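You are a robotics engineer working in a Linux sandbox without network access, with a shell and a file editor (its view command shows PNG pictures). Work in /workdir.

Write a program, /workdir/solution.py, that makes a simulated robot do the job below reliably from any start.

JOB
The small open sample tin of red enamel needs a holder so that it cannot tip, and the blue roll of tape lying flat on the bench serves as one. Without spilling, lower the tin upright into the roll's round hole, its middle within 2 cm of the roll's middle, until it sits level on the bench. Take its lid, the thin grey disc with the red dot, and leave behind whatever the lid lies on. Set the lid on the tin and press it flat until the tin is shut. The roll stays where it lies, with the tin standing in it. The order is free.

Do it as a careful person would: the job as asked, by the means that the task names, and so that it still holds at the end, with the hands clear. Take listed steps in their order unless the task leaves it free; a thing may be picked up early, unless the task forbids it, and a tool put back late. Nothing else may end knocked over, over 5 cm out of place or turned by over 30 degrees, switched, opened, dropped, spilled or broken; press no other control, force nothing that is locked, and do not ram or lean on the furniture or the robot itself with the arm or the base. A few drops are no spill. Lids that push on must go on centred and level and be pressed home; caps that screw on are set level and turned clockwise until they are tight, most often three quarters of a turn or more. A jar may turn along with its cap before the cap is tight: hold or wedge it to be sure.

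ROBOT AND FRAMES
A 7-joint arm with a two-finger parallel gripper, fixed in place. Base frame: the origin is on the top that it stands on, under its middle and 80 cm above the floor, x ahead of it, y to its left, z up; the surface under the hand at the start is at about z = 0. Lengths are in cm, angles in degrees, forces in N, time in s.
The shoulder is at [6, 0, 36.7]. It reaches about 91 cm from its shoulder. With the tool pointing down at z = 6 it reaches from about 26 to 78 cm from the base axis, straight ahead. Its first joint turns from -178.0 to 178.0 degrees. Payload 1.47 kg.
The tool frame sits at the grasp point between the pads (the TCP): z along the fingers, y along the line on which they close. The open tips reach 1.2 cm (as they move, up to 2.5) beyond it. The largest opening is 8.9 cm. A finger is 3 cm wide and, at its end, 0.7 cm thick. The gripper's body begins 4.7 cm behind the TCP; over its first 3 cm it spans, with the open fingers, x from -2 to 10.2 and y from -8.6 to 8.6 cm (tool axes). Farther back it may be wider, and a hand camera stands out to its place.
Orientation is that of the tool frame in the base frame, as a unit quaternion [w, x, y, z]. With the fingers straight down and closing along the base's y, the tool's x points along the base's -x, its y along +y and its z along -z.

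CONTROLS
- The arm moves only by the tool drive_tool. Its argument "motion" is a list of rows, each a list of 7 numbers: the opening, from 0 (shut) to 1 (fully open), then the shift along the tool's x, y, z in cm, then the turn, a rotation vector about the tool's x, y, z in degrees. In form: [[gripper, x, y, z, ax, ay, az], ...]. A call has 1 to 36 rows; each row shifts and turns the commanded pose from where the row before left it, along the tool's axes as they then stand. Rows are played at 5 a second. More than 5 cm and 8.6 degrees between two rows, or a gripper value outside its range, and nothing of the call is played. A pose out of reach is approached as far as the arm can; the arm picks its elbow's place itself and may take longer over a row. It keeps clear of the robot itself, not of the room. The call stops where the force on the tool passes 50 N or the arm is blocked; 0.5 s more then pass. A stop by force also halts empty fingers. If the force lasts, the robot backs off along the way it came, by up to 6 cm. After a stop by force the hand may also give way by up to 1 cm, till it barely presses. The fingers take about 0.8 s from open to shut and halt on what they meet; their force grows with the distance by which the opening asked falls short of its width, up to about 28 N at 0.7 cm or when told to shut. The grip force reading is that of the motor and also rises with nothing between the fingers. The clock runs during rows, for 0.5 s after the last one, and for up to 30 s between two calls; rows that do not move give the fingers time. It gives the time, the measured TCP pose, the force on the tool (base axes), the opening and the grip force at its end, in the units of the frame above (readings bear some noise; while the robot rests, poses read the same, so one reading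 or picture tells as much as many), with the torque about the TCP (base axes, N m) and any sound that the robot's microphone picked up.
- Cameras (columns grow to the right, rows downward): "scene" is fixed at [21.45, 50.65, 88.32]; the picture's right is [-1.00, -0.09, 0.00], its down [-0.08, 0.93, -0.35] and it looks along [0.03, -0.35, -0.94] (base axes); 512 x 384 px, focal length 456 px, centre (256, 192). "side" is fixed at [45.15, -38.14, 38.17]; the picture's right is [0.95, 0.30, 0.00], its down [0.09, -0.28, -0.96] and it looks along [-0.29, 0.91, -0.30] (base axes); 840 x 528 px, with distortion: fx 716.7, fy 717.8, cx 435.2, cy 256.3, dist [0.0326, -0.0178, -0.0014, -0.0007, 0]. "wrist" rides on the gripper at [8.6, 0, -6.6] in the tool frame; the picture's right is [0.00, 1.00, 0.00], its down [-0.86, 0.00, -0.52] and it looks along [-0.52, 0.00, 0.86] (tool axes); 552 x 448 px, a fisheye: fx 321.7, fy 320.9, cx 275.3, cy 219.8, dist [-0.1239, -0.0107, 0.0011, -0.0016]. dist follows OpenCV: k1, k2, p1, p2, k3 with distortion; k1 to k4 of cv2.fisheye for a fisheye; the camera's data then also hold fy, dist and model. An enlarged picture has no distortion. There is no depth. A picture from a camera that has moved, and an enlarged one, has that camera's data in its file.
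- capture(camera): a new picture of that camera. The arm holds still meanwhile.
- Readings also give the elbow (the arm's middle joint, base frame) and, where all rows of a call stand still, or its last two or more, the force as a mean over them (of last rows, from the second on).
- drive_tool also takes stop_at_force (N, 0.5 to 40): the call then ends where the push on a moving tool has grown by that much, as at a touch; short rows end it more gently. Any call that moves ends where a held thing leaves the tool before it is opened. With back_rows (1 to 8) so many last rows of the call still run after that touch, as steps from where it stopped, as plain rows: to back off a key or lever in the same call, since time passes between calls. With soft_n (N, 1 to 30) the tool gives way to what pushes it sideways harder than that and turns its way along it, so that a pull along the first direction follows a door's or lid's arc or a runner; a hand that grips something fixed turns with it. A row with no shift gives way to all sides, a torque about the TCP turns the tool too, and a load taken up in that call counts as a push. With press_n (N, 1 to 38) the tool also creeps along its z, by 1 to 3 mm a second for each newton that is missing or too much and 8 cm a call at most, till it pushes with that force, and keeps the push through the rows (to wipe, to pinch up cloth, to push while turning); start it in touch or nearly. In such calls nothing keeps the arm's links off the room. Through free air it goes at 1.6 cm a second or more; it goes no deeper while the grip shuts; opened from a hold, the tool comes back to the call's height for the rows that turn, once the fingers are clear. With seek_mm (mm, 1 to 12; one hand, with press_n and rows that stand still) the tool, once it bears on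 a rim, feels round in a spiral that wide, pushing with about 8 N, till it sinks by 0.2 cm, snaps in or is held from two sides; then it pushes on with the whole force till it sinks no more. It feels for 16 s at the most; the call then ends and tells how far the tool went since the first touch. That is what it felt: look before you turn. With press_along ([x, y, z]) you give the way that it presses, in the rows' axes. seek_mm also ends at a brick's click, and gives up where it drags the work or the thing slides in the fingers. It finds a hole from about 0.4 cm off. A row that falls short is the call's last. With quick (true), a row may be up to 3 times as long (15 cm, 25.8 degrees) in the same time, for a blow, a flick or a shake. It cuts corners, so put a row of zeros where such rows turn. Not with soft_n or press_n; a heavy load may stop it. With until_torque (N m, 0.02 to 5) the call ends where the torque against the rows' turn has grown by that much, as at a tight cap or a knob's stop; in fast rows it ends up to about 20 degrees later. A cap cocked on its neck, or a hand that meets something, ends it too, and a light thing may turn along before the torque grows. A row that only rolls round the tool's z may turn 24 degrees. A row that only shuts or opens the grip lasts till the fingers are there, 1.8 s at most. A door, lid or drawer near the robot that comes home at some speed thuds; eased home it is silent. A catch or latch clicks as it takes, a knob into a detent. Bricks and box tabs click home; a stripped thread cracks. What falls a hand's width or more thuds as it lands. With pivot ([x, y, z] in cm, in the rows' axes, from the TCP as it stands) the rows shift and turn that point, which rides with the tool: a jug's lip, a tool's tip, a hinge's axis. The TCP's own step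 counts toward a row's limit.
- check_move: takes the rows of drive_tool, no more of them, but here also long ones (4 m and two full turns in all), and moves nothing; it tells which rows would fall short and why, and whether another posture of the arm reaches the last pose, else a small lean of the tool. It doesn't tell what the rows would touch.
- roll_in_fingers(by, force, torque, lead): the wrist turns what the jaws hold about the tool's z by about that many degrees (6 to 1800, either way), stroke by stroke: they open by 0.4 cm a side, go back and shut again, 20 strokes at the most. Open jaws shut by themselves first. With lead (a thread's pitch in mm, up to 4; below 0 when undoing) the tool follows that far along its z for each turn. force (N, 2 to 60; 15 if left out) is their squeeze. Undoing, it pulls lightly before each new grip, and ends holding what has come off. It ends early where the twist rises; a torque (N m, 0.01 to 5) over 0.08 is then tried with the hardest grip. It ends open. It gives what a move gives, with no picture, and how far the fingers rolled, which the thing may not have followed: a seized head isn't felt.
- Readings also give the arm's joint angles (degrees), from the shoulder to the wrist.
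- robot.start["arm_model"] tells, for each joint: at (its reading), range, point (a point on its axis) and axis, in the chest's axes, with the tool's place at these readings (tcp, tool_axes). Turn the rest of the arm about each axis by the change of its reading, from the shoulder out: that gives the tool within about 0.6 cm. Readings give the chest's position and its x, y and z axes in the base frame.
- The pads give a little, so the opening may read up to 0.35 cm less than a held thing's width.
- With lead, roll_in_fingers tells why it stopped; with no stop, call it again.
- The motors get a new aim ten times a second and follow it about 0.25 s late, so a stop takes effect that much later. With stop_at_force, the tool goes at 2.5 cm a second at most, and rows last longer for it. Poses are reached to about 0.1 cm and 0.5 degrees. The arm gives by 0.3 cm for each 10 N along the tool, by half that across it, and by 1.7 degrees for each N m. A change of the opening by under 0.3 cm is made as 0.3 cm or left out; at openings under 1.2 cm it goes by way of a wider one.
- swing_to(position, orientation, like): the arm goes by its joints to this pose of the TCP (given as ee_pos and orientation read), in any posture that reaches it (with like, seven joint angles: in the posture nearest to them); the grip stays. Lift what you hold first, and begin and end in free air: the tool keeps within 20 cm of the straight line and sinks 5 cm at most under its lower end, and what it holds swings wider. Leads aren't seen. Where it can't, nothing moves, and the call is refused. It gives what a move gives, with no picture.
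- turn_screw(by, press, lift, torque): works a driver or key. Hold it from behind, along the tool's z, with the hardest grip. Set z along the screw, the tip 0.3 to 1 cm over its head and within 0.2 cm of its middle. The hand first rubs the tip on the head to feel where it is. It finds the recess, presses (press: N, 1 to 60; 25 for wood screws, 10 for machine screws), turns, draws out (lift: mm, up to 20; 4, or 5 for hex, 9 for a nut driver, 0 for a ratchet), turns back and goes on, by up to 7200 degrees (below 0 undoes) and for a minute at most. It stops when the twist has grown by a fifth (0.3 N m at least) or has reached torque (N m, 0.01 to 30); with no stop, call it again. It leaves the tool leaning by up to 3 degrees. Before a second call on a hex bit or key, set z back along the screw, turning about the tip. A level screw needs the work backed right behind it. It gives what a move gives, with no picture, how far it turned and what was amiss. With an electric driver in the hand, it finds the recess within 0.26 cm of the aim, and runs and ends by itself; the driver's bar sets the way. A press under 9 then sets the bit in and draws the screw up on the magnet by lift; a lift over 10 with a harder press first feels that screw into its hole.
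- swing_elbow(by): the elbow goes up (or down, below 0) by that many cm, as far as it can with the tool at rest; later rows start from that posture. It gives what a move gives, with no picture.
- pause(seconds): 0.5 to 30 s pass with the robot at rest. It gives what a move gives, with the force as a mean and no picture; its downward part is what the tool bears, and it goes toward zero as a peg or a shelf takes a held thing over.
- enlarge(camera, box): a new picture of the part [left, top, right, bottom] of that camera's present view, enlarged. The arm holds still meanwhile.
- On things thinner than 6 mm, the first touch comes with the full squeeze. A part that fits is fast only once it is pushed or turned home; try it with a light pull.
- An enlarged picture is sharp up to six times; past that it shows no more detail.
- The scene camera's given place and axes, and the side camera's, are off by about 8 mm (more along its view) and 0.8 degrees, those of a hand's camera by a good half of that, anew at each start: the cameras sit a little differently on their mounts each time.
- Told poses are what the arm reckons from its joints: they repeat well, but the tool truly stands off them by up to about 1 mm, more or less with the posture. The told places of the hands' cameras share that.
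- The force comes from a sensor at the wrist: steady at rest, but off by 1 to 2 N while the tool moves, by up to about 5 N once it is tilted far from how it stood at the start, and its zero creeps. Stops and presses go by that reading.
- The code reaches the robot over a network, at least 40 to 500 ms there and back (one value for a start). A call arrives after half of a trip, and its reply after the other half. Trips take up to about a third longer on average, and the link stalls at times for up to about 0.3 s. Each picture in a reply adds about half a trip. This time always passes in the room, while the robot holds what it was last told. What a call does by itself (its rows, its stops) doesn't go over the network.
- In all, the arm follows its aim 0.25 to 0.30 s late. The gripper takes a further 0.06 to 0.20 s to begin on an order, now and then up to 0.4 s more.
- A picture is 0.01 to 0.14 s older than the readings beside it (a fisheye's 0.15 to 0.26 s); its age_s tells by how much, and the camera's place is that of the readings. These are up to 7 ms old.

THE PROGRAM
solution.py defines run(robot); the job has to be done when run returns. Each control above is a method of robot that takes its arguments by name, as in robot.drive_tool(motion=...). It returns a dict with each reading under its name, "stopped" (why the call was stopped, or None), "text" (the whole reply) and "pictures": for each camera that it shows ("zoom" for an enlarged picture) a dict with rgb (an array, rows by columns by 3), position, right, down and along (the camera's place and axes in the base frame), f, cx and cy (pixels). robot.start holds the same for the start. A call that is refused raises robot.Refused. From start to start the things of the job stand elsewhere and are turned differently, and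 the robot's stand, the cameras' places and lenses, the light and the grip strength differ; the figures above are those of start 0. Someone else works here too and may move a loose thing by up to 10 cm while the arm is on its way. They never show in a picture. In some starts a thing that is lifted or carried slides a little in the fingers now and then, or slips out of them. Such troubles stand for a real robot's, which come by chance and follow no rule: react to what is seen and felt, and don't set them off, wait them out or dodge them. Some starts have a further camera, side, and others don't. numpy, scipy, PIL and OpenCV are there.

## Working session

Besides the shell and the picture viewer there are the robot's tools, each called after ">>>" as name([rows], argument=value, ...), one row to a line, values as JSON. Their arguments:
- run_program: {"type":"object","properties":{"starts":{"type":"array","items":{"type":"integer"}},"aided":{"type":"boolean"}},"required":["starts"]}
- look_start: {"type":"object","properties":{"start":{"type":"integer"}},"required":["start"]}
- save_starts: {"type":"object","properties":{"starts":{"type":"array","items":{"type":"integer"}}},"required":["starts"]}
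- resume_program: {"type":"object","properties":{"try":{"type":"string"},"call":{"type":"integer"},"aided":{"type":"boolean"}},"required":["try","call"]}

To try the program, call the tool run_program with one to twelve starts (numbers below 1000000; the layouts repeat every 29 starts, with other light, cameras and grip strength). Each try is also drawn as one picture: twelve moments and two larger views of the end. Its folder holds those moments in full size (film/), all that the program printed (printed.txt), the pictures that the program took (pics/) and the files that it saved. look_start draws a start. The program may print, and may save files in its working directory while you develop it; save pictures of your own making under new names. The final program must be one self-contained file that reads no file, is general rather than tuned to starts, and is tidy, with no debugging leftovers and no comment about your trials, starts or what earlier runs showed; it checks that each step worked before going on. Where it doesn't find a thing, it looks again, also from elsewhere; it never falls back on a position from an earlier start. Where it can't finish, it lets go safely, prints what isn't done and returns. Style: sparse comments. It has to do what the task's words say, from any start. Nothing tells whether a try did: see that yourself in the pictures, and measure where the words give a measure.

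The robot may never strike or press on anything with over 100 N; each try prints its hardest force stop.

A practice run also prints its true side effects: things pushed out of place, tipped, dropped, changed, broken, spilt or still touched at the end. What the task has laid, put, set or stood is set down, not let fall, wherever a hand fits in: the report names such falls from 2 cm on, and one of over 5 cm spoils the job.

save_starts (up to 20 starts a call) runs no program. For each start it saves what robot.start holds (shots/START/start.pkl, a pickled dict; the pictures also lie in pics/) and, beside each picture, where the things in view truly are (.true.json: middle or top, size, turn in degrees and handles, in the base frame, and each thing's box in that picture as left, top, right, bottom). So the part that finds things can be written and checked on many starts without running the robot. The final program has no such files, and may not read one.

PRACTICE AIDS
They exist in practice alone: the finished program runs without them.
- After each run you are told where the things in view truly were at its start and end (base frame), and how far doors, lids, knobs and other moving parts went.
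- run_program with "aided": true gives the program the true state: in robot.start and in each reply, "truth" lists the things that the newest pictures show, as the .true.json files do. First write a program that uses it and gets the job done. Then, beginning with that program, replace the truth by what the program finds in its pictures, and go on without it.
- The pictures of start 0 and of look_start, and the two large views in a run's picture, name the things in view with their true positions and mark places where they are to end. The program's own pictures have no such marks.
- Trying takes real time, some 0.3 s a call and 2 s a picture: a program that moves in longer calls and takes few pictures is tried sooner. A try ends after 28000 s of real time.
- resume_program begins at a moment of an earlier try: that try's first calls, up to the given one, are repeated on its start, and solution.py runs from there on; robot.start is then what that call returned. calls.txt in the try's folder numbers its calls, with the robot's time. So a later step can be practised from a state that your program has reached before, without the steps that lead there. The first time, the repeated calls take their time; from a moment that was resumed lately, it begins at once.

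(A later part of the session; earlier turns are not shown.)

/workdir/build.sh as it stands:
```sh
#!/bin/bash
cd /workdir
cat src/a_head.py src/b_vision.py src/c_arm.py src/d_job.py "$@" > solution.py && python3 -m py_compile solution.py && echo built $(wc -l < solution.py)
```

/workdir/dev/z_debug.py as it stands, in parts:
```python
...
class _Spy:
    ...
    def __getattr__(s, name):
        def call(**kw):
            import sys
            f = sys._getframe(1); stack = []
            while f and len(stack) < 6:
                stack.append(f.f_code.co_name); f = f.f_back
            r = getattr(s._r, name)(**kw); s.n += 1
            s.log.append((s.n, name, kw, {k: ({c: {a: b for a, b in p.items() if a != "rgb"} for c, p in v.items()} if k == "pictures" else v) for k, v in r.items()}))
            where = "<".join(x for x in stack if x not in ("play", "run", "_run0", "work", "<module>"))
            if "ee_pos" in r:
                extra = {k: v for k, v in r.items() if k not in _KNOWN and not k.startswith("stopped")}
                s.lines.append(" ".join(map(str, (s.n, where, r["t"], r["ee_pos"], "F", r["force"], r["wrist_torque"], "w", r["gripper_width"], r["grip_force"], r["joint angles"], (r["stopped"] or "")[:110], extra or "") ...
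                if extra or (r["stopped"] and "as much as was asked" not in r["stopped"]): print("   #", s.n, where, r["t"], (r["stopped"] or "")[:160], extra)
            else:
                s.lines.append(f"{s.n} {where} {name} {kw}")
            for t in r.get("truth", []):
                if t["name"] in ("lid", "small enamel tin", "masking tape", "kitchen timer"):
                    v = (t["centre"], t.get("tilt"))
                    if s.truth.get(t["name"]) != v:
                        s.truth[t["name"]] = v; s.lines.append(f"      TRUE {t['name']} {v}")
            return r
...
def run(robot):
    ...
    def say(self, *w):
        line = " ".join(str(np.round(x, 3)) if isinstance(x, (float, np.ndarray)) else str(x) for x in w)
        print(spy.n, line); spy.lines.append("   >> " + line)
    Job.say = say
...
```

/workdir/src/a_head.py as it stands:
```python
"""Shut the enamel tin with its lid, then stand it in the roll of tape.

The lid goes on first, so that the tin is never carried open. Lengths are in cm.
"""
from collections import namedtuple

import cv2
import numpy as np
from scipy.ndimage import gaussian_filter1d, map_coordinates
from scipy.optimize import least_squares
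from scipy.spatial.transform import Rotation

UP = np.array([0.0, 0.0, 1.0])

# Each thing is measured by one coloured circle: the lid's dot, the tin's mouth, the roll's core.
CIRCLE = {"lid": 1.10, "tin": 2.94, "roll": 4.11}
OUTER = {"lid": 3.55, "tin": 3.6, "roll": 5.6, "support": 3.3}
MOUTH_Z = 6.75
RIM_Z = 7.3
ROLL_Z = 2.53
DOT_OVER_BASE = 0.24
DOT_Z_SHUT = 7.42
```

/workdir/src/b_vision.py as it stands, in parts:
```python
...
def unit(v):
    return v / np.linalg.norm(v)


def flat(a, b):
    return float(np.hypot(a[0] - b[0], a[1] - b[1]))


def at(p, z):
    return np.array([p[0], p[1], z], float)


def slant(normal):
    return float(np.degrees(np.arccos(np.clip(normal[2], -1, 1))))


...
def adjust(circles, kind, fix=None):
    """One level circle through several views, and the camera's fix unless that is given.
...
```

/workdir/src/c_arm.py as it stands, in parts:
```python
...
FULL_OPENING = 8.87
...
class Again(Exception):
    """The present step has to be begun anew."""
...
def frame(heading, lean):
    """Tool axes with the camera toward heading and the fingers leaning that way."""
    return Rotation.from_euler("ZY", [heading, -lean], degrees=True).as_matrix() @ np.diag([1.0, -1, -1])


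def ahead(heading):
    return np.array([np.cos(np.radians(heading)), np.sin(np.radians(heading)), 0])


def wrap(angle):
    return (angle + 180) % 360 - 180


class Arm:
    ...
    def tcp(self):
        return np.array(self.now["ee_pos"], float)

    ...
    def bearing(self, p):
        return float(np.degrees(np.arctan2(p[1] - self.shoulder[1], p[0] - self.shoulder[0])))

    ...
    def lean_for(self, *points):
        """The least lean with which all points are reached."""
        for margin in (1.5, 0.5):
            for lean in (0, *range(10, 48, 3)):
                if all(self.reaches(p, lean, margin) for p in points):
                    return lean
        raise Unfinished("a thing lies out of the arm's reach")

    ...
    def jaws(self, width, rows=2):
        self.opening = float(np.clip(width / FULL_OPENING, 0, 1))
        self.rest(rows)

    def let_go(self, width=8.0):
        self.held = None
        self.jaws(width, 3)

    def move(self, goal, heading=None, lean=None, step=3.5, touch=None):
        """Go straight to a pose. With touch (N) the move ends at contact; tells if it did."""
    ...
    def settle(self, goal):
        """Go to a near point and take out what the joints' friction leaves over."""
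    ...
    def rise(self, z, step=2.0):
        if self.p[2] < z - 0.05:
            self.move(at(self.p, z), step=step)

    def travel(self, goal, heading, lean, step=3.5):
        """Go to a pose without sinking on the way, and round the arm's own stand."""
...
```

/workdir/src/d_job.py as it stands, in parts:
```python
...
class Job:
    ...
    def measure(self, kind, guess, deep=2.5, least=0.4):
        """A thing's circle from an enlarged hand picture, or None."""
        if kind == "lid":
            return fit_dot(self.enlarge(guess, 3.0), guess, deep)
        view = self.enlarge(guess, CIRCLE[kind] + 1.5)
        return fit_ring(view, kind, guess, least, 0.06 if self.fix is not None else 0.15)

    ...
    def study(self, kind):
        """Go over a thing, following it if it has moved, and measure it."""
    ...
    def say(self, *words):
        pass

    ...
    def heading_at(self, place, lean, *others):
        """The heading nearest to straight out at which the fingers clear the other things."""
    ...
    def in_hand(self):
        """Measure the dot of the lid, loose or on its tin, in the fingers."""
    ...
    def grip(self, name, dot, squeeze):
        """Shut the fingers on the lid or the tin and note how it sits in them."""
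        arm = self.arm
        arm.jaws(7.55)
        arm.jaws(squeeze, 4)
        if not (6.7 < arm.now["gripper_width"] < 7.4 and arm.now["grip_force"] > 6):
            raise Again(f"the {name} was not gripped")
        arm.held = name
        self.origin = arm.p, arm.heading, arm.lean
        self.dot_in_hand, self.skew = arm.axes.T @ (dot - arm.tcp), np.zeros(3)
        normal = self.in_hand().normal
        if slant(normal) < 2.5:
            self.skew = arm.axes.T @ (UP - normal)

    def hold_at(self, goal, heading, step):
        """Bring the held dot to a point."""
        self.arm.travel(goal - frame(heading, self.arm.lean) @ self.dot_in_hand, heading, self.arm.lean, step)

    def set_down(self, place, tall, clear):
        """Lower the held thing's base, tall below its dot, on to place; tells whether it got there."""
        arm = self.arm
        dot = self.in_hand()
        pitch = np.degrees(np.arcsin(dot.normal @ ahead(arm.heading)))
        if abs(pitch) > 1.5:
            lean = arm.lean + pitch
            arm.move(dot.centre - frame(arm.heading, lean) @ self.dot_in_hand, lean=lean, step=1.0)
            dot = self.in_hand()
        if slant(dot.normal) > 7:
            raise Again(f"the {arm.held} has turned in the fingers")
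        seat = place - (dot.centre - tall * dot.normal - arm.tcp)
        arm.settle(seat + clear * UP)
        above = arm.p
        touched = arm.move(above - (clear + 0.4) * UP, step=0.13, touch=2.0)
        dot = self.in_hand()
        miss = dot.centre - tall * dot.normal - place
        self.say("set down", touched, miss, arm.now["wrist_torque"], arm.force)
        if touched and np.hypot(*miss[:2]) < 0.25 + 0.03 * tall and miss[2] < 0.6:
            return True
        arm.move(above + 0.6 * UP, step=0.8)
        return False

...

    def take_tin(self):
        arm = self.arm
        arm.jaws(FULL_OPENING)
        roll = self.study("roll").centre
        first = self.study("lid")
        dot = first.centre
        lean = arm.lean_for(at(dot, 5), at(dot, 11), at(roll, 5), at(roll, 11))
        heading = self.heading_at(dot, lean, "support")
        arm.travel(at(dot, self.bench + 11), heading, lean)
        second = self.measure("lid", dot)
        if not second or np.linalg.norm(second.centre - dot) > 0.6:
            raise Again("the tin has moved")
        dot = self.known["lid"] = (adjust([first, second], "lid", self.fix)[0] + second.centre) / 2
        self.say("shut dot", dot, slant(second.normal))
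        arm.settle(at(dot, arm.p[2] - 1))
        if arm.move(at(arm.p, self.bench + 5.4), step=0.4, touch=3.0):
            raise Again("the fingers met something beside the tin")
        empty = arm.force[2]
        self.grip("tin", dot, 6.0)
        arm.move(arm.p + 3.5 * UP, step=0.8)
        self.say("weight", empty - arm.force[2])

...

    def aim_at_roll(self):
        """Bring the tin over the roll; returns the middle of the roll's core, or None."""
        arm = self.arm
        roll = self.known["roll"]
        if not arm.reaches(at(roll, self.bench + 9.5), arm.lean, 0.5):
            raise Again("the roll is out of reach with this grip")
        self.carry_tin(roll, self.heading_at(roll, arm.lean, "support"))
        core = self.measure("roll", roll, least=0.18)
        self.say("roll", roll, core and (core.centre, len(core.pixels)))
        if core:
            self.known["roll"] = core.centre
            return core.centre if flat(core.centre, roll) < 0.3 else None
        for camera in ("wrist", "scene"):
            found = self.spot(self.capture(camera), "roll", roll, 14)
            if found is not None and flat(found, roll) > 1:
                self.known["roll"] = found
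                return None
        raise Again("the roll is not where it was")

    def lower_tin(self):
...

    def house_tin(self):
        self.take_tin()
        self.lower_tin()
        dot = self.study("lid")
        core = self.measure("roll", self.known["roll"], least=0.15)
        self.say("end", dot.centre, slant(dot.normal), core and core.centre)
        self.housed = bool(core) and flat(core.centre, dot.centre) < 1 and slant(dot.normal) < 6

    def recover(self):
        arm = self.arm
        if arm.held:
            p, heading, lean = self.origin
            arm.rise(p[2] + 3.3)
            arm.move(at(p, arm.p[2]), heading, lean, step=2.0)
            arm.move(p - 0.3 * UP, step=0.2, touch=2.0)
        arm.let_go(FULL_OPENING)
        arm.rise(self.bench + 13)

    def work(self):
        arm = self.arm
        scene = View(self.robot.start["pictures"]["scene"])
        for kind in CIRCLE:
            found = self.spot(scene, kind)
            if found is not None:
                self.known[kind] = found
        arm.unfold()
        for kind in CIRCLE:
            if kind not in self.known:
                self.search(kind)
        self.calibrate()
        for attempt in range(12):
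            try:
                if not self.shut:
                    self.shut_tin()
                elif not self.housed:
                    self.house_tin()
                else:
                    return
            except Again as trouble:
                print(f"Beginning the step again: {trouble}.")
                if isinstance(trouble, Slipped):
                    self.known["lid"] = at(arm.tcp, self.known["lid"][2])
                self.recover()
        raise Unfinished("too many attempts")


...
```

View /workdir/runs/007_start6/film.png

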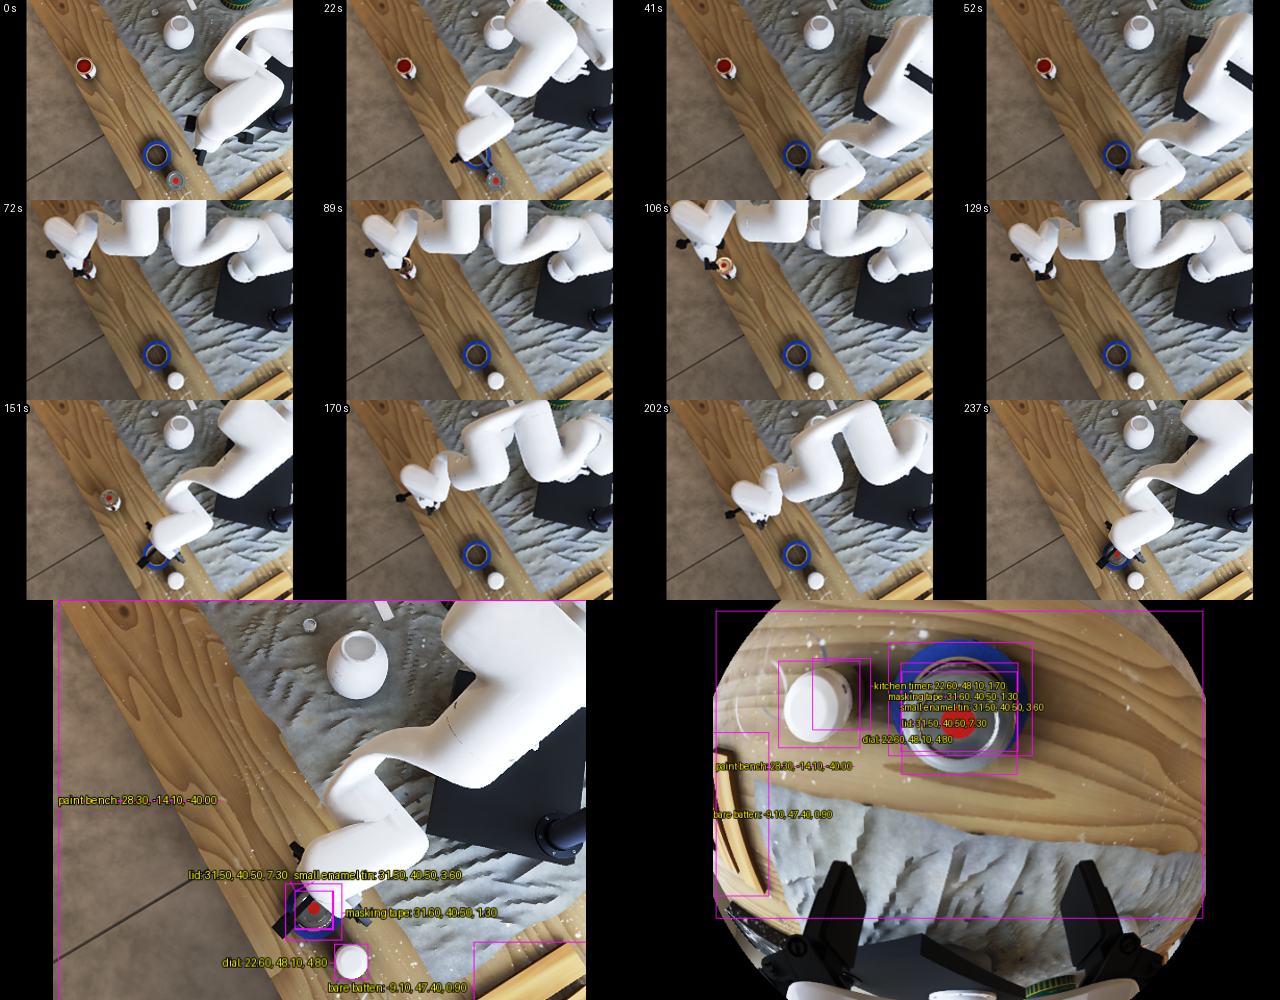

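```bash
cd /workdir && sed -n '/^82 /,$p' runs/007_start6/trace.txt | cut -c1-230 | grep -v enlarge | head -110
```

```text
82 rest<jaws<grip<take_tin<house_tin 132.1 [69.12, 12.75, 5.5] F [0.0, 0.6, 0.8] [0.05, -0.03, 0.01] w 7.2 28.4 [35.1, 62.0, -33.7, 77.7, 38.6, 51.8, -19.9]  
      TRUE small enamel tin ([69.0, 12.6, 3.6], 0)
      TRUE lid ([69.0, 12.6, 7.3], 0)
   >> in hand [ 0.002  0.178 -1.98 ] [ 0.019 -0.001  1.   ]
84 move<take_tin<house_tin 135.4 [69.1, 12.72, 8.96] F [-0.2, -0.1, -2.6] [0.03, -0.02, -0.01] w 7.2 27.8 [35.9, 58.1, -34.9, 79.0, 36.7, 54.4, -19.1]  
      TRUE small enamel tin ([69.0, 12.6, 7.0], 0)
      TRUE lid ([69.0, 12.6, 10.8], 0)
   >> weight 2.72
   >> in hand [ 0.036  0.176 -1.95 ] [-0.002  0.001  1.   ]
86 move<rise<travel<hold_at<carry_tin 137.2 [69.1, 12.72, 9.07] F [-0.2, -0.3, -2.6] [0.05, -0.03, -0.01] w 7.2 28.2 [35.9, 58.0, -35.0, 79.0, 36.6, 54.5, -19.1]  
      TRUE small enamel tin ([69.0, 12.6, 7.1], 0)
      TRUE lid ([69.0, 12.6, 10.9], 0)
87 move<travel<hold_at<carry_tin<aim_at_roll 140.8 [53.51, 24.56, 9.59] F [-0.6, 0.3, 0.6] [0.0, -0.03, -0.02] w 6.0 0.0 [59.5, 38.8, -33.4, 112.1, 32.8, 38.1, -25.6] stopped in row 12: the held thing left the tool; the commanded 
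      TRUE small enamel tin ([55.0, 23.7, 3.6], 0)
      TRUE lid ([55.0, 23.7, 7.3], 0)
88 rest<jaws<let_go<recover 142.8 [53.54, 24.53, 9.59] F [-0.2, -0.1, 0.0] [0.02, -0.03, 0.0] w 8.88 0.2 [59.4, 38.9, -33.4, 112.1, 32.9, 38.2, -25.6]  
89 move<rise<recover 144.4 [53.55, 24.45, 13.05] F [-0.2, -0.1, 0.0] [0.01, -0.03, -0.01] w 8.88 0.1 [60.6, 34.4, -35.7, 112.4, 29.7, 41.9, -23.8]  
90 rest<jaws<take_tin<house_tin 145.6 [53.56, 24.47, 13.05] F [-0.2, -0.1, 0.0] [0.02, -0.02, -0.01] w 8.88 0.1 [60.6, 34.4, -35.7, 112.4, 29.7, 41.9, -23.8]  
91 move<rise<travel<study<take_tin 147.3 [53.61, 24.42, 17.0] F [-0.2, -0.1, -0.1] [0.02, -0.02, -0.01] w 8.88 0.1 [62.4, 29.8, -38.3, 112.1, 25.4, 46.1, -21.0]  
92 move<travel<study<take_tin<house_tin 150.7 [29.57, 37.12, 17.01] F [0.0, -0.2, -0.1] [0.04, 0.01, 0.0] w 8.88 0.2 [89.1, 10.8, -31.4, 134.5, 9.8, 36.5, -7.1]  
93 capture<study<take_tin<house_tin capture {'camera': 'wrist'}
95 move<rise<travel<study<take_tin 152.9 [29.67, 37.06, 18.5] F [-0.2, -0.1, -0.1] [0.01, -0.03, 0.0] w 8.88 0.1 [89.4, 8.6, -31.9, 134.1, 7.5, 38.8, -5.6]  
96 move<travel<study<take_tin<house_tin 156.3 [50.0, 22.65, 18.39] F [0.0, -0.1, 0.1] [0.01, 0.01, 0.01] w 8.88 0.0 [69.3, 22.4, -43.8, 120.9, 21.9, 44.9, -15.5]  
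97 capture<study<take_tin<house_tin capture {'camera': 'wrist'}
99 move<travel<take_tin<house_tin 159.7 [55.16, 23.7, 11.05] F [-0.1, -0.2, 0.3] [0.02, -0.01, 0.01] w 8.88 0.1 [57.3, 38.9, -34.2, 108.8, 31.8, 42.2, -21.4]  
   >> shut dot [55.12  23.684  7.475] 0.662
101 move<settle<take_tin<house_tin 161.7 [55.18, 23.59, 9.99] F [-0.1, -0.1, 0.1] [0.02, 0.0, 0.01] w 8.88 0.0 [56.6, 40.1, -33.3, 108.7, 32.7, 41.1, -21.6]  
102 move<settle<take_tin<house_tin 163.1 [55.15, 23.72, 9.98] F [-0.3, -0.2, 0.0] [0.02, -0.03, 0.0] w 8.88 0.1 [56.6, 40.1, -33.3, 108.7, 32.6, 41.1, -21.5]  
103 move<take_tin<house_tin 166.4 [55.17, 23.75, 5.5] F [-0.2, -0.1, 0.0] [0.01, -0.02, 0.0] w 8.88 0.1 [54.6, 46.0, -30.3, 107.1, 37.0, 37.2, -24.2]  
104 rest<jaws<grip<take_tin<house_tin 168.0 [55.16, 23.74, 5.48] F [-0.1, -0.2, 0.1] [0.03, 0.0, 0.0] w 7.6 0.0 [54.6, 46.0, -30.2, 107.1, 37.0, 37.2, -24.2]  
105 rest<jaws<grip<take_tin<house_tin 170.0 [55.16, 23.76, 5.49] F [-0.2, 0.5, 0.4] [0.03, -0.01, -0.01] w 7.16 27.7 [54.6, 45.9, -30.2, 107.1, 37.0, 37.2, -24.2]  
      TRUE small enamel tin ([55.1, 23.6, 3.6], 0)
      TRUE lid ([55.1, 23.6, 7.3], 0)
   >> in hand [ 0.022  0.198 -1.992] [0.019 0.003 1.   ]
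107 move<take_tin<house_tin 173.3 [55.14, 23.67, 8.95] F [-0.1, -0.2, -2.5] [0.04, -0.02, -0.01] w 7.16 27.8 [56.3, 41.5, -32.7, 108.5, 33.8, 40.2, -22.3]  
      TRUE small enamel tin ([55.0, 23.5, 7.0], 0)
      TRUE lid ([55.0, 23.5, 10.8], 0)
   >> weight 2.37
   >> in hand [ 0.009  0.181 -1.937] [-0. -0.  1.]
109 move<rise<travel<hold_at<carry_tin 175.1 [55.13, 23.68, 9.07] F [-0.1, 0.0, -2.4] [0.0, -0.02, -0.01] w 7.16 28.2 [56.4, 41.3, -32.8, 108.5, 33.7, 40.3, -22.2]  
      TRUE small enamel tin ([55.0, 23.5, 7.1], 0)
      TRUE lid ([55.0, 23.5, 10.9], 0)
110 move<travel<hold_at<carry_tin<aim_at_roll 177.4 [49.12, 28.17, 9.6] F [-0.1, -0.2, 1.7] [-0.01, 0.0, 0.0] w 6.0 0.9 [66.0, 35.8, -33.0, 117.0, 31.9, 35.6, -22.9] stopped in row 6: the held thing left the tool; the commanded po
      TRUE small enamel tin ([50.2, 28.0, 3.6], 0)
      TRUE lid ([50.2, 28.0, 7.3], 0)
111 rest<jaws<let_go<recover 179.2 [49.13, 28.17, 9.61] F [0.0, -0.3, 0.0] [0.04, 0.0, 0.0] w 8.88 0.0 [65.9, 35.8, -32.9, 117.0, 32.0, 35.6, -22.9]  
112 move<rise<recover 180.8 [49.18, 28.08, 13.02] F [0.0, 0.0, -0.1] [0.01, 0.0, 0.0] w 8.88 0.0 [67.4, 31.2, -35.5, 117.4, 28.4, 39.4, -20.8]  
113 rest<jaws<take_tin<house_tin 182.1 [49.17, 28.08, 13.01] F [0.0, -0.2, 0.0] [0.04, 0.0, 0.01] w 8.88 0.1 [67.4, 31.2, -35.5, 117.4, 28.4, 39.4, -20.8]  
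114 move<rise<travel<study<take_tin 183.7 [49.13, 28.12, 16.95] F [-0.2, -0.1, -0.2] [0.02, -0.03, 0.0] w 8.88 0.0 [69.6, 26.2, -38.5, 117.2, 23.6, 43.7, -17.6]  
115 move<travel<study<take_tin<house_tin 186.9 [29.51, 37.23, 16.96] F [0.0, -0.2, 0.1] [0.04, 0.0, -0.01] w 8.88 0.0 [91.0, 11.1, -33.0, 134.6, 10.4, 36.2, -7.4]  
116 capture<study<take_tin<house_tin capture {'camera': 'wrist'}
118 move<rise<travel<study<take_tin 189.1 [29.57, 37.16, 18.43] F [0.0, 0.0, -0.2] [0.02, 0.0, 0.0] w 8.88 0.1 [91.3, 8.8, -33.7, 134.2, 8.0, 38.4, -5.7]  
119 move<travel<study<take_tin<house_tin 192.1 [45.85, 25.94, 18.38] F [-0.2, 0.1, 0.1] [-0.01, -0.03, 0.0] w 8.88 0.0 [74.7, 17.8, -42.6, 125.7, 18.1, 42.4, -13.3]  
120 capture<study<take_tin<house_tin capture {'camera': 'wrist'}
122 move<travel<take_tin<house_tin 195.4 [50.34, 27.99, 10.99] F [-0.1, -0.1, 0.1] [0.03, -0.02, 0.0] w 8.88 0.0 [64.8, 35.6, -33.9, 114.2, 30.9, 39.6, -21.0]  
   >> shut dot [50.335 27.957  7.535] 0.678
124 move<settle<take_tin<house_tin 197.4 [50.42, 27.94, 10.03] F [-0.1, -0.1, 0.2] [0.02, -0.02, 0.0] w 8.88 0.0 [63.9, 36.8, -32.9, 114.0, 31.8, 38.6, -21.6]  
125 move<settle<take_tin<house_tin 198.8 [50.29, 27.92, 10.01] F [0.0, -0.1, 0.1] [0.02, 0.0, 0.0] w 8.88 0.0 [64.0, 36.7, -32.9, 114.2, 31.8, 38.5, -21.6]  
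126 move<take_tin<house_tin 202.0 [50.33, 27.99, 5.43] F [-0.1, -0.1, 0.1] [0.02, -0.01, -0.01] w 8.88 0.1 [60.4, 42.5, -28.2, 112.6, 35.3, 33.9, -23.9]  
127 rest<jaws<grip<take_tin<house_tin 203.4 [50.34, 28.0, 5.45] F [-0.1, 0.0, 0.0] [0.01, -0.02, -0.01] w 7.6 0.1 [60.4, 42.5, -28.2, 112.6, 35.4, 33.9, -23.9]  
128 rest<jaws<grip<take_tin<house_tin 205.4 [50.34, 28.01, 5.46] F [-0.4, 0.7, 0.5] [0.08, 0.05, -0.02] w 7.08 27.9 [60.3, 42.4, -28.2, 112.6, 35.4, 33.9, -24.0]  
      TRUE small enamel tin ([50.3, 27.9, 3.6], 0)
      TRUE lid ([50.3, 27.9, 7.3], 0)
   >> in hand [ 0.034  0.178 -2.023] [0.019 0.005 1.   ]
130 move<take_tin<house_tin 208.7 [50.35, 27.93, 8.93] F [0.0, -0.1, -2.6] [0.03, 0.0, 0.0] w 7.04 28.2 [63.5, 38.1, -32.1, 114.1, 33.2, 36.9, -22.5]  
      TRUE small enamel tin ([50.3, 27.8, 5.3], 0)
      TRUE lid ([50.3, 27.8, 9.0], 0)
   >> weight 2.66
      TRUE small enamel tin ([50.3, 27.8, 5.2], 0)
   >> in hand [-0.015  0.19  -0.235] [-0.002  0.003  1.   ]
132 move<rise<travel<hold_at<carry_tin 210.6 [50.34, 27.92, 10.77] F [0.0, -0.1, -2.6] [0.03, 0.0, -0.01] w 7.04 27.8 [64.6, 35.6, -33.7, 114.6, 31.2, 38.7, -21.2]  
      TRUE small enamel tin ([50.3, 27.8, 7.1], 0)
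      TRUE lid ([50.3, 27.8, 10.9], 0)
133 move<travel<hold_at<carry_tin<aim_at_roll 214.8 [31.59, 40.7, 10.79] F [0.0, -0.1, -2.4] [0.03, -0.01, 0.0] w 7.04 27.8 [85.9, 27.1, -27.2, 125.5, 23.2, 32.0, -16.2]  
      TRUE small enamel tin ([31.6, 40.5, 7.1], 0)
      TRUE lid ([31.6, 40.5, 10.9], 0)
   >> roll [31.625 40.555  2.611] (array([31.685, 40.503,  2.611]), 96)
   >> in hand [-0.05   0.196 -0.251] [-0.004  0.002  1.   ]
136 move<settle<set_down<lower_tin<house_tin 217.0 [31.61, 40.7, 10.2] F [0.0, 0.0, -2.3] [0.02, 0.0, 0.0] w 7.04 27.6 [85.4, 27.9, -26.6, 125.4, 23.9, 31.3, -16.7]  
      TRUE small enamel tin ([31.6, 40.5, 6.5], 0)
      TRUE lid ([31.6, 40.5, 10.3], 0)
137 move<settle<set_down<lower_tin<house_tin 218.4 [31.61, 40.69, 10.19] F [0.1, -0.1, -2.3] [0.02, 0.01, -0.01] w 7.04 28.1 [85.4, 27.9, -26.6, 125.4, 23.9, 31.3, -16.6]  
138 move<settle<set_down<lower_tin<house_tin 219.8 [31.5, 40.68, 10.22] F [0.1, -0.1, -2.4] [0.03, 0.01, -0.01] w 7.04 27.8 [85.5, 27.8, -26.6, 125.6, 23.8, 31.2, -16.5]  
      TRUE small enamel tin ([31.5, 40.5, 6.5], 0)
      TRUE lid ([31.5, 40.5, 10.3], 0)
139 move<set_down<lower_tin<house_tin 225.6 [31.46, 40.64, 7.25] F [0.0, 0.0, -2.3] [0.02, 0.0, -0.01] w 7.04 28.4 [84.0, 32.4, -24.3, 124.7, 28.1, 28.0, -19.7] stopped in row 25: the force on the tool changed by as much as was as
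      TRUE small enamel tin ([31.5, 40.4, 3.6], 0)
      TRUE lid ([31.5, 40.5, 7.3], 0)
      TRUE lid ([31.5, 40.5, 7.4], 0)
   >> in hand [-0.06   0.24  -0.254] [-0.001  0.001  1.   ]
   >> set down True [-0.045 -0.051  0.003] [0.02, 0.0, -0.01] [ 0.   0.  -2.3]
141 rest<jaws<let_go<lower_tin<house_tin 227.6 [31.5, 40.65, 7.26] F [0.0, 0.0, -0.1] [0.02, 0.01, 0.0] w 8.04 0.1 [84.0, 32.4, -24.4, 124.7, 28.1, 28.0, -19.7]  
      TRUE small enamel tin ([31.5, 40.5, 3.6], 0)
      TRUE lid ([31.5, 40.5, 7.3], 0)
142 rest<jaws<lower_tin<house_tin 229.0 [31.5, 40.65, 7.26] F [0.0, 0.1, -0.1] [0.0, 0.0, -0.01] w 8.88 0.1 [84.0, 32.4, -24.4, 124.7, 28.1, 28.0, -19.7]  
143 move<lower_tin<house_tin 231.7 [31.49, 40.58, 11.11] F [0.0, 0.0, -0.2] [0.02, 0.01, -0.01] w 8.88 0.0 [86.7, 26.6, -28.0, 125.8, 23.2, 32.3, -16.1]  
144 move<rise<travel<study<house_tin 234.1 [31.55, 40.58, 18.54] F [-0.1, -0.1, -0.1] [0.02, -0.02, -0.01] w 8.88 0.2 [90.2, 16.2, -33.1, 125.2, 13.2, 41.8, -9.2]  
145 move<travel<study<house_tin 235.7 [29.58, 37.14, 18.49] F [-0.2, 0.1, 0.0] [-0.01, -0.02, 0.0] w 8.88 0.1 [92.0, 8.8, -34.4, 134.1, 8.0, 38.7, -5.8]  
146 capture<study<house_tin capture {'camera': 'wrist'}
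   >> end [31.554 40.512  7.612] 0.617 [31.588 40.533  2.611]
```

```bash
cd /workdir && python3 - <<'E'
p='src/d_job.py'; s=open(p).read()
s=s.replace('''        self.origin = arm.p, arm.heading, arm.lean
        self.dot_in_hand, self.skew''','''        self.origin = dot, arm.heading
        self.dot_in_hand, self.skew''')
s=s.replace('''    def set_down(self, place, tall, clear):
        """Lower the held thing's base, tall below its dot, on to place; tells whether it got there."""
        arm = self.arm
        dot = self.in_hand()
        pitch = np.degrees(np.arcsin(dot.normal @ ahead(arm.heading)))
        if abs(pitch) > 1.5:
            lean = arm.lean + pitch
            arm.move(dot.centre - frame(arm.heading, lean) @ self.dot_in_hand, lean=lean, step=1.0)
            dot = self.in_hand()
        if slant(dot.normal) > 7:
            raise Again(f"the {arm.held} has turned in the fingers")
''','''    def level(self):
        """Lean the hand until the held thing is level; returns its dot."""
        arm = self.arm
        dot = self.in_hand()
        for _ in range(2):
            if abs(pitch(dot.normal, arm.heading)) > 1.5:
                lean = arm.lean + pitch(dot.normal, arm.heading)
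                arm.move(dot.centre - frame(arm.heading, lean) @ self.dot_in_hand, lean=lean, step=1.0)
                dot = self.in_hand()
        if slant(dot.normal) > 7:
            raise Again(f"the {arm.held} has turned in the fingers")
        return dot

    def set_down(self, place, tall, clear):
        """Lower the held thing's base, tall below its dot, on to place; tells whether it got there."""
        arm = self.arm
        dot = self.level()
''')
a=s.index("    def take_tin(self):"); b=s.index("    def aim_at_roll(self):")
s=s[:a]+'''    def take_tin(self, first):
        arm = self.arm
        roll = self.known["roll"]
        dot = first.centre
        lean = arm.lean_for(at(dot, 5), at(dot, 11), at(roll, 5), at(roll, 11))
        heading = self.heading_at(dot, lean, "support")
        arm.travel(dot + 3.6 * UP, heading, lean)
        second = self.measure("lid", dot)
        if not second or np.linalg.norm(second.centre - dot) > 0.6:
            raise Again("the tin has moved")
        if slant(second.normal) < 5:
            dot, axis = (adjust([first, second], "lid", self.fix)[0] + second.centre) / 2, UP
        else:
            dot, axis = second.centre, second.normal
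            if not lean:
                toward = np.degrees(np.arctan2(axis[1], axis[0]))
                heading = arm.bearing(dot) + wrap(2 * (toward - arm.bearing(dot))) / 2
            arm.move(dot + 3.6 * axis, heading, lean - pitch(axis, heading))
        self.known["lid"] = dot
        self.say("shut dot", dot, second.normal)
        arm.settle(dot + 2.6 * axis)
        if arm.move(arm.p - 4.6 * axis, step=0.4, touch=3.0):
            raise Again("the fingers met something beside the tin")
        self.grip("tin", dot, 6.0)
        arm.move(at(arm.p, arm.p[2] + max(self.bench + CARRY_Z - dot[2], 2.0)), step=0.8)

    def carry_tin(self, goal, heading):
        """Carry the tin just above the roll's height, or above the lid's support if that is in the way."""
        here = self.level().centre
        if here[2] - self.arm.tcp[2] < -0.6:
            raise Again("the tin has slid to the fingertips")
        support = self.known.get("support")
        if support is not None and min(flat(p, support) for p in np.linspace(here, goal, 40)) < 7.4:
            self.hold_at(at(goal, support[2] + DOT_Z_SHUT + 1.0), heading, 2.0)
        self.hold_at(at(goal, self.bench + CARRY_Z), heading, 2.0)

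'''+s[b:]
s=s.replace('''        self.carry_tin(roll, self.heading_at(roll, arm.lean, "support"))
''','''        heading = self.heading_at(roll, arm.lean, "support")
        if flat(arm.p, roll) > 12:
            # A tin that slid down on the way would push the roll, so it is measured again short of it.
            self.carry_tin(roll + 10.2 * unit(at(arm.p - roll, 0)), heading)
        self.carry_tin(roll, heading)
''')
a=s.index("    def house_tin(self):"); b=s.index("    def work(self):")
s=s[:a]+'''    def house_tin(self):
        """Check whether the tin stands in the roll; if not, put it there."""
        self.arm.jaws(FULL_OPENING)
        if flat(self.known["lid"], self.known["roll"]) > 3:
            self.study("roll")
        dot = self.study("lid")
        if flat(dot.centre, self.known["roll"]) < 3:
            core = self.measure("roll", self.known["roll"], least=0.15) or self.study("roll")
            self.say("end", dot.centre, slant(dot.normal), core.centre)
            self.housed = (flat(core.centre, dot.centre) < 0.8 and slant(dot.normal) < 4
                           and dot.centre[2] < self.bench + DOT_Z_SHUT + 0.7)
        if not self.housed:
            self.take_tin(dot)
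            self.lower_tin()

    def recover(self):
        """Put back what the fingers hold, open them and rise."""
        arm = self.arm
        if arm.held:
            dot, heading = self.origin
            self.hold_at(at(dot, max(dot[2] + 2, self.bench + CARRY_Z)), heading, 2.0)
            arm.move(at(arm.p, (dot - arm.axes @ self.dot_in_hand)[2] - 0.4), step=0.2, touch=2.0)
        arm.let_go(FULL_OPENING)
        arm.rise(self.bench + 13)

'''+s[b:]
open(p,'w').write(s)
p='src/a_head.py'; s=open(p).read()
s=s.replace("DOT_Z_SHUT = 7.42\n","DOT_Z_SHUT = 7.42\nCARRY_Z = DOT_Z_SHUT + ROLL_Z + 1.0\n"); open(p,'w').write(s)
p='src/c_arm.py'; s=open(p).read()
s=s.replace('''def wrap(angle):''','''def pitch(normal, heading):
    return float(np.degrees(np.arcsin(normal @ ahead(heading))))


def wrap(angle):'''); open(p,'w').write(s)
p='dev/z_debug.py'; s=open(p).read()
s=s.replace('print(spy.n, line); spy.lines','spy.lines').replace('if extra or (r["stopped"]','if (extra and extra != {"heard": "snap"}) or (r["stopped"]')
open(p,'w').write(s)
E
./build.sh dev/z_debug.py
```

```text
built 894
```

>>> run_program(starts=[13,14,15,16,17,18,19,20,21,22,23,24], aided=true)

```text
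start 13: the program ran to its end; ended at 160 s after 99 calls; force stops 0; side effects: none; picture: runs/008_start13/film.png
truly, at the start (base frame, cm): small enamel tin middle [50.6, 27.4, 3.6], turned 60.0 degrees; paint bench middle [28.3, -14.1, -40.0], turned 135.0 degrees; lid middle [22.6, 48.1, 6.4], turned 135.0 degrees; dial middle [22.6, 48.1, 4.8], turned to 0.0 degrees (shut 0.0, open 355.0); kitchen timer middle [22.6, 48.1, 1.7], turned 135.0 degrees; masking tape middle [38.7, 22.1, 1.3], turned 135.0 degrees
truly, at the end (base frame, cm): small enamel tin middle [38.7, 22.0, 3.6], turned 63.0 degrees; paint bench middle [28.3, -14.1, -40.0], turned 135.0 degrees; lid middle [38.7, 22.0, 7.3], turned 98.0 degrees; masking tape middle [38.7, 22.1, 1.3], turned 135.0 degrees; dial middle [22.6, 48.1, 4.8], turned to 0.0 degrees (shut 0.0, open 355.0); kitchen timer middle [22.6, 48.1, 1.7], turned 135.0 degrees; spray cup middle [34.5, -12.3, 6.0], turned 135.0 degrees
truly, parts that move: dial turns from 0 (shut) to 355 (open) degrees: 0 at the start, 0 to 0 on the way, 0 at the end
Done: the tin is shut and stands in the roll.

start 14: the program ran to its end; ended at 150 s after 98 calls; force stops 0; side effects: none; picture: runs/008_start14/film.png
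truly, at the start (base frame, cm): small enamel tin middle [56.1, 24.7, 3.6], turned 75.0 degrees; paint bench middle [31.8, -17.7, -40.0], turned 135.0 degrees; lid middle [26.2, 44.5, 6.4], turned 135.0 degrees; masking tape middle [30.3, 23.0, 1.3], turned 135.0 degrees; dial middle [26.2, 44.5, 4.8], turned to 0.0 degrees (shut 0.0, open 355.0); kitchen timer middle [26.2, 44.5, 1.7], turned 135.0 degrees
truly, at the end (base frame, cm): small enamel tin middle [30.3, 23.0, 3.6], turned 92.0 degrees; paint bench middle [31.8, -17.7, -40.0], turned 135.0 degrees; lid middle [30.3, 23.1, 7.4], turned 116.0 degrees; masking tape middle [30.3, 23.0, 1.3], turned 135.0 degrees; dial middle [26.2, 44.5, 4.8], turned to 0.0 degrees (shut 0.0, open 355.0); kitchen timer middle [26.2, 44.5, 1.7], turned 135.0 degrees; spray cup middle [38.0, -15.9, 6.0], turned 135.0 degrees
truly, parts that move: dial turns from 0 (shut) to 355 (open) degrees: 0 at the start, 0 to 0 on the way, 0 at the end
Done: the tin is shut and stands in the roll.

start 15: the program ran to its end; ended at 149 s after 102 calls; force stops 0; side effects: none; picture: runs/008_start15/film.png
truly, at the start (base frame, cm): small enamel tin middle [63.4, 19.9, 3.6], turned 41.0 degrees; paint bench middle [28.3, -14.1, -40.0], turned 135.0 degrees; masking tape middle [39.1, 24.3, 1.3], turned 135.0 degrees; lid middle [22.6, 48.1, 6.4], turned 135.0 degrees; dial middle [22.6, 48.1, 4.8], turned to 0.0 degrees (shut 0.0, open 355.0); kitchen timer middle [22.6, 48.1, 1.7], turned 135.0 degrees
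truly, at the end (base frame, cm): small enamel tin middle [39.0, 24.2, 3.6], turned 58.0 degrees; paint bench middle [28.3, -14.1, -40.0], turned 135.0 degrees; lid middle [39.0, 24.2, 7.3], turned 100.0 degrees; masking tape middle [39.1, 24.3, 1.3], turned 135.0 degrees; dial middle [22.6, 48.1, 4.8], turned to 0.0 degrees (shut 0.0, open 355.0); kitchen timer middle [22.6, 48.1, 1.7], turned 135.0 degrees; spray cup middle [34.5, -12.3, 6.0], turned 135.0 degrees
truly, parts that move: dial turns from 0 (shut) to 355 (open) degrees: 0 at the start, 0 to 0 on the way, 0 at the end
Done: the tin is shut and stands in the roll.

start 16: the program ran to its end; ended at 167 s after 98 calls; force stops 0; side effects: none; picture: runs/008_start16/film.png
truly, at the start (base frame, cm): small enamel tin middle [36.6, -32.9, 3.6], turned 142.0 degrees; paint bench middle [35.0, 15.0, -40.0], turned 0.0 degrees; spray cup middle [31.9, 9.3, 6.0], turned 0.0 degrees; dust sheet middle [35.0, 27.5, 0.0], its own corners [[-27.0, -12.5, 0.0], [97.0, -12.5, 0.0], [97.0, 67.5, 0.0], [-27.0, 67.5, 0.0]], 100% lying open; masking tape middle [73.9, -14.5, 1.3], turned 0.0 degrees
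truly, at the end (base frame, cm): small enamel tin middle [73.9, -14.5, 3.6], turned 178.0 degrees; paint bench middle [35.0, 15.0, -40.0], turned 0.0 degrees; lid middle [73.9, -14.5, 7.4], turned 6.0 degrees; masking tape middle [73.9, -14.5, 1.3], turned 0.0 degrees; dial middle [83.0, -25.0, 4.8], turned to -0.0 degrees (shut 0.0, open 355.0); kitchen timer middle [83.0, -25.0, 1.7], turned 0.0 degrees; bare batten middle [105.0, -0.3, 0.9], turned 88.0 degrees
truly, parts that move: dial turns from 0 (shut) to 355 (open) degrees: 0 at the start, 0 to 0 on the way, -0 at the end
Done: the tin is shut and stands in the roll.

start 17: the program ran to its end; ended at 163 s after 101 calls; force stops 0; side effects: none; picture: runs/008_start17/film.png
truly, at the start (base frame, cm): small enamel tin middle [67.6, 18.8, 3.6], turned -153.0 degrees; paint bench middle [31.8, -17.7, -40.0], turned 135.0 degrees; lid middle [26.2, 44.5, 6.4], turned 135.0 degrees; dial middle [26.2, 44.5, 4.8], turned to 0.0 degrees (shut 0.0, open 355.0); kitchen timer middle [26.2, 44.5, 1.7], turned 135.0 degrees; bare batten middle [-7.2, 42.3, 0.9], turned -137.0 degrees; masking tape middle [43.0, 19.9, 1.3], turned 135.0 degrees
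truly, at the end (base frame, cm): small enamel tin middle [43.1, 20.0, 3.6], turned -140.0 degrees; paint bench middle [31.8, -17.7, -40.0], turned 135.0 degrees; lid middle [43.1, 20.0, 7.3], turned 106.0 degrees; masking tape middle [43.0, 19.9, 1.3], turned 135.0 degrees; dial middle [26.2, 44.5, 4.8], turned to 0.0 degrees (shut 0.0, open 355.0); kitchen timer middle [26.2, 44.5, 1.7], turned 135.0 degrees; spray cup middle [38.0, -15.9, 6.0], turned 135.0 degrees
truly, parts that move: dial turns from 0 (shut) to 355 (open) degrees: 0 at the start, 0 to 0 on the way, 0 at the end
Done: the tin is shut and stands in the roll.

start 18: the program ran to its end; ended at 167 s after 93 calls; force stops 0; side effects: none; picture: runs/008_start18/film.png
truly, at the start (base frame, cm): small enamel tin middle [43.8, 21.0, 3.6], turned 141.0 degrees; paint bench middle [28.3, -14.1, -40.0], turned 135.0 degrees; lid middle [22.6, 48.1, 6.4], turned 135.0 degrees; masking tape middle [27.9, 39.3, 1.3], turned 135.0 degrees; dial middle [22.6, 48.1, 4.8], turned to 0.0 degrees (shut 0.0, open 355.0); kitchen timer middle [22.6, 48.1, 1.7], turned 135.0 degrees
truly, at the end (base frame, cm): small enamel tin middle [27.8, 39.3, 3.6], turned -178.0 degrees; paint bench middle [28.3, -14.1, -40.0], turned 135.0 degrees; lid middle [27.8, 39.3, 7.3], turned 130.0 degrees; masking tape middle [27.9, 39.3, 1.3], turned 135.0 degrees; dial middle [22.6, 48.1, 4.8], turned to 0.0 degrees (shut 0.0, open 355.0); kitchen timer middle [22.6, 48.1, 1.7], turned 135.0 degrees; bare batten middle [-12.3, 44.3, 0.9], turned -137.0 degrees
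truly, parts that move: dial turns from 0 (shut) to 355 (open) degrees: 0 at the start, 0 to 0 on the way, 0 at the end
Done: the tin is shut and stands in the roll.

start 19: the program ran to its end; ended at 159 s after 97 calls; force stops 0; side effects: none; picture: runs/008_start19/film.png
truly, at the start (base frame, cm): small enamel tin middle [52.4, 1.2, 3.6], turned 61.0 degrees; paint bench middle [28.3, -28.3, -40.0], turned 135.0 degrees; spray cup middle [34.5, -26.5, 6.0], turned 135.0 degrees; water bottle cap middle [47.6, -36.3, 0.6], turned 135.0 degrees; dust sheet middle [19.4, -37.1, 0.0], its own corners [[91.6, -52.7, 0.0], [3.9, 35.0, 0.0], [-52.7, -21.6, 0.0], [35.0, -109.2, 0.0]], 100% lying open; paint can key middle [45.0, -49.9, 0.3], turned 174.0 degrees; stir stick middle [38.8, -54.9, 0.2], turned 125.0 degrees
truly, at the end (base frame, cm): small enamel tin middle [30.6, 12.9, 3.6], turned 87.0 degrees; paint bench middle [28.3, -28.3, -40.0], turned 135.0 degrees; lid middle [30.6, 12.9, 7.4], turned 105.0 degrees; masking tape middle [30.7, 12.9, 1.3], turned 135.0 degrees; dial middle [22.6, 33.9, 4.8], turned to 0.0 degrees (shut 0.0, open 355.0); kitchen timer middle [22.6, 33.9, 1.7], turned 135.0 degrees; spray cup middle [34.5, -26.5, 6.0], turned 135.0 degrees
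truly, parts that move: dial turns from 0 (shut) to 355 (open) degrees: 0 at the start, 0 to 0 on the way, 0 at the end
Done: the tin is shut and stands in the roll.

start 20: the program ran to its end; ended at 195 s after 127 calls; force stops 0; side effects: none; picture: runs/008_start20/film.png
truly, at the start (base frame, cm): small enamel tin middle [49.2, 1.2, 3.6], turned 160.0 degrees; paint bench middle [28.3, -21.2, -40.0], turned 135.0 degrees; masking tape middle [48.0, 18.7, 1.3], turned 135.0 degrees; spray cup middle [34.5, -19.4, 6.0], turned 135.0 degrees
truly, at the end (base frame, cm): small enamel tin middle [47.9, 19.0, 3.6], turned -164.0 degrees; paint bench middle [28.3, -21.2, -40.0], turned 135.0 degrees; lid middle [47.9, 19.0, 7.3], turned 104.0 degrees; masking tape middle [47.9, 19.0, 1.3], turned 134.0 degrees; dial middle [22.6, 41.0, 4.8], turned to 0.0 degrees (shut 0.0, open 355.0); kitchen timer middle [22.6, 41.0, 1.7], turned 135.0 degrees; spray cup middle [34.5, -19.4, 6.0], turned 135.0 degrees
truly, parts that move: dial turns from 0 (shut) to 355 (open) degrees: 0 at the start, 0 to 0 on the way, 0 at the end
Beginning the step again: the tin is not seen in the fingers.
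Done: the tin is shut and stands in the roll.

start 21: the program ran to its end; ended at 150 s after 96 calls; force stops 0; side effects: none; picture: runs/008_start21/film.png
truly, at the start (base frame, cm): small enamel tin middle [29.3, 28.5, 3.6], turned 90.0 degrees; paint bench middle [28.3, -14.1, -40.0], turned 135.0 degrees; lid middle [22.6, 48.1, 6.4], turned 135.0 degrees; dial middle [22.6, 48.1, 4.8], turned to 0.0 degrees (shut 0.0, open 355.0); kitchen timer middle [22.6, 48.1, 1.7], turned 135.0 degrees; masking tape middle [38.3, 43.4, 1.3], turned 135.0 degrees; bare batten middle [-10.7, 45.8, 0.9], turned -137.0 degrees
truly, at the end (base frame, cm): small enamel tin middle [38.2, 43.4, 3.6], turned 93.0 degrees; paint bench middle [28.3, -14.1, -40.0], turned 135.0 degrees; lid middle [38.2, 43.4, 7.3], turned 118.0 degrees; masking tape middle [38.3, 43.4, 1.3], turned 135.0 degrees; dial middle [22.6, 48.1, 4.8], turned to 0.0 degrees (shut 0.0, open 355.0); kitchen timer middle [22.6, 48.1, 1.7], turned 135.0 degrees
truly, parts that move: dial turns from 0 (shut) to 355 (open) degrees: 0 at the start, 0 to 0 on the way, 0 at the end
Done: the tin is shut and stands in the roll.

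start 22: the program ran to its end; ended at 152 s after 101 calls; force stops 0; side effects: none; picture: runs/008_start22/film.png
truly, at the start (base frame, cm): small enamel tin middle [59.4, -28.1, 3.6], turned -20.0 degrees; paint bench middle [35.0, 15.0, -40.0], turned 0.0 degrees; spray cup middle [31.9, 9.3, 6.0], turned 0.0 degrees; dust sheet middle [35.0, 27.5, 0.0], its own corners [[-27.0, -12.5, 0.0], [97.0, -12.5, 0.0], [97.0, 67.5, 0.0], [-27.0, 67.5, 0.0]], 100% lying open; water bottle cap middle [15.6, 7.0, 0.6], turned 0.0 degrees; primer can middle [27.3, 45.3, 9.4], turned 0.0 degrees; paint can key middle [7.9, 18.4, 0.3], turned 39.0 degrees; stir stick middle [8.7, 26.4, 0.2], turned -10.0 degrees
truly, at the end (base frame, cm): small enamel tin middle [72.1, -15.8, 3.6], turned -6.0 degrees; paint bench middle [35.0, 15.0, -40.0], turned 0.0 degrees; lid middle [72.1, -15.8, 7.4], turned 3.0 degrees; masking tape middle [72.2, -15.8, 1.3], turned 0.0 degrees; dial middle [83.0, -25.0, 4.8], turned to 0.0 degrees (shut 0.0, open 355.0); kitchen timer middle [83.0, -25.0, 1.7], turned 0.0 degrees; bare batten middle [105.0, -0.9, 0.9], turned 88.0 degrees
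truly, parts that move: dial turns from 0 (shut) to 355 (open) degrees: 0 at the start, 0 to 0 on the way, 0 at the end
Done: the tin is shut and stands in the roll.

start 23: the program ran to its end; ended at 146 s after 104 calls; force stops 0; side effects: none; picture: runs/008_start23/film.png
truly, at the start (base frame, cm): small enamel tin middle [63.7, 15.3, 3.6], turned -146.0 degrees; paint bench middle [28.3, -14.1, -40.0], turned 135.0 degrees; masking tape middle [54.8, 24.1, 1.3], turned 135.0 degrees; spray cup middle [34.5, -12.3, 6.0], turned 135.0 degrees; lid middle [22.6, 48.1, 6.4], turned 135.0 degrees; dial middle [22.6, 48.1, 4.8], turned to 0.0 degrees (shut 0.0, open 355.0)
truly, at the end (base frame, cm): small enamel tin middle [54.8, 24.1, 3.6], turned -135.0 degrees; paint bench middle [28.3, -14.1, -40.0], turned 135.0 degrees; lid middle [54.8, 24.1, 7.3], turned 90.0 degrees; masking tape middle [54.8, 24.1, 1.3], turned 135.0 degrees; spray cup middle [34.5, -12.3, 6.0], turned 135.0 degrees; dial middle [22.6, 48.1, 4.8], turned to 0.0 degrees (shut 0.0, open 355.0); kitchen timer middle [22.6, 48.1, 1.7], turned 135.0 degrees
truly, parts that move: dial turns from 0 (shut) to 355 (open) degrees: 0 at the start, 0 to 0 on the way, 0 at the end
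Done: the tin is shut and stands in the roll.

start 24: the program ran to its end; ended at 139 s after 99 calls; force stops 0; side effects: none; picture: runs/008_start24/film.png
truly, at the start (base frame, cm): small enamel tin middle [57.1, -18.6, 3.6], turned -69.0 degrees; paint bench middle [35.0, 15.0, -40.0], turned 0.0 degrees; spray cup middle [31.9, 9.3, 6.0], turned 0.0 degrees
truly, at the end (base frame, cm): small enamel tin middle [77.0, -13.1, 3.6], turned -67.0 degrees; paint bench middle [35.0, 15.0, -40.0], turned 0.0 degrees; lid middle [77.0, -13.2, 7.4], turned -3.0 degrees; masking tape middle [77.0, -13.1, 1.3], turned 0.0 degrees; dial middle [83.0, -25.0, 4.8], turned to 0.0 degrees (shut 0.0, open 355.0); kitchen timer middle [83.0, -25.0, 1.7], turned 0.0 degrees; bare batten middle [105.0, 3.6, 0.9], turned 88.0 degrees
truly, parts that move: dial turns from 0 (shut) to 355 (open) degrees: 0 at the start, 0 to 0 on the way, 0 at the end
Done: the tin is shut and stands in the roll.
```

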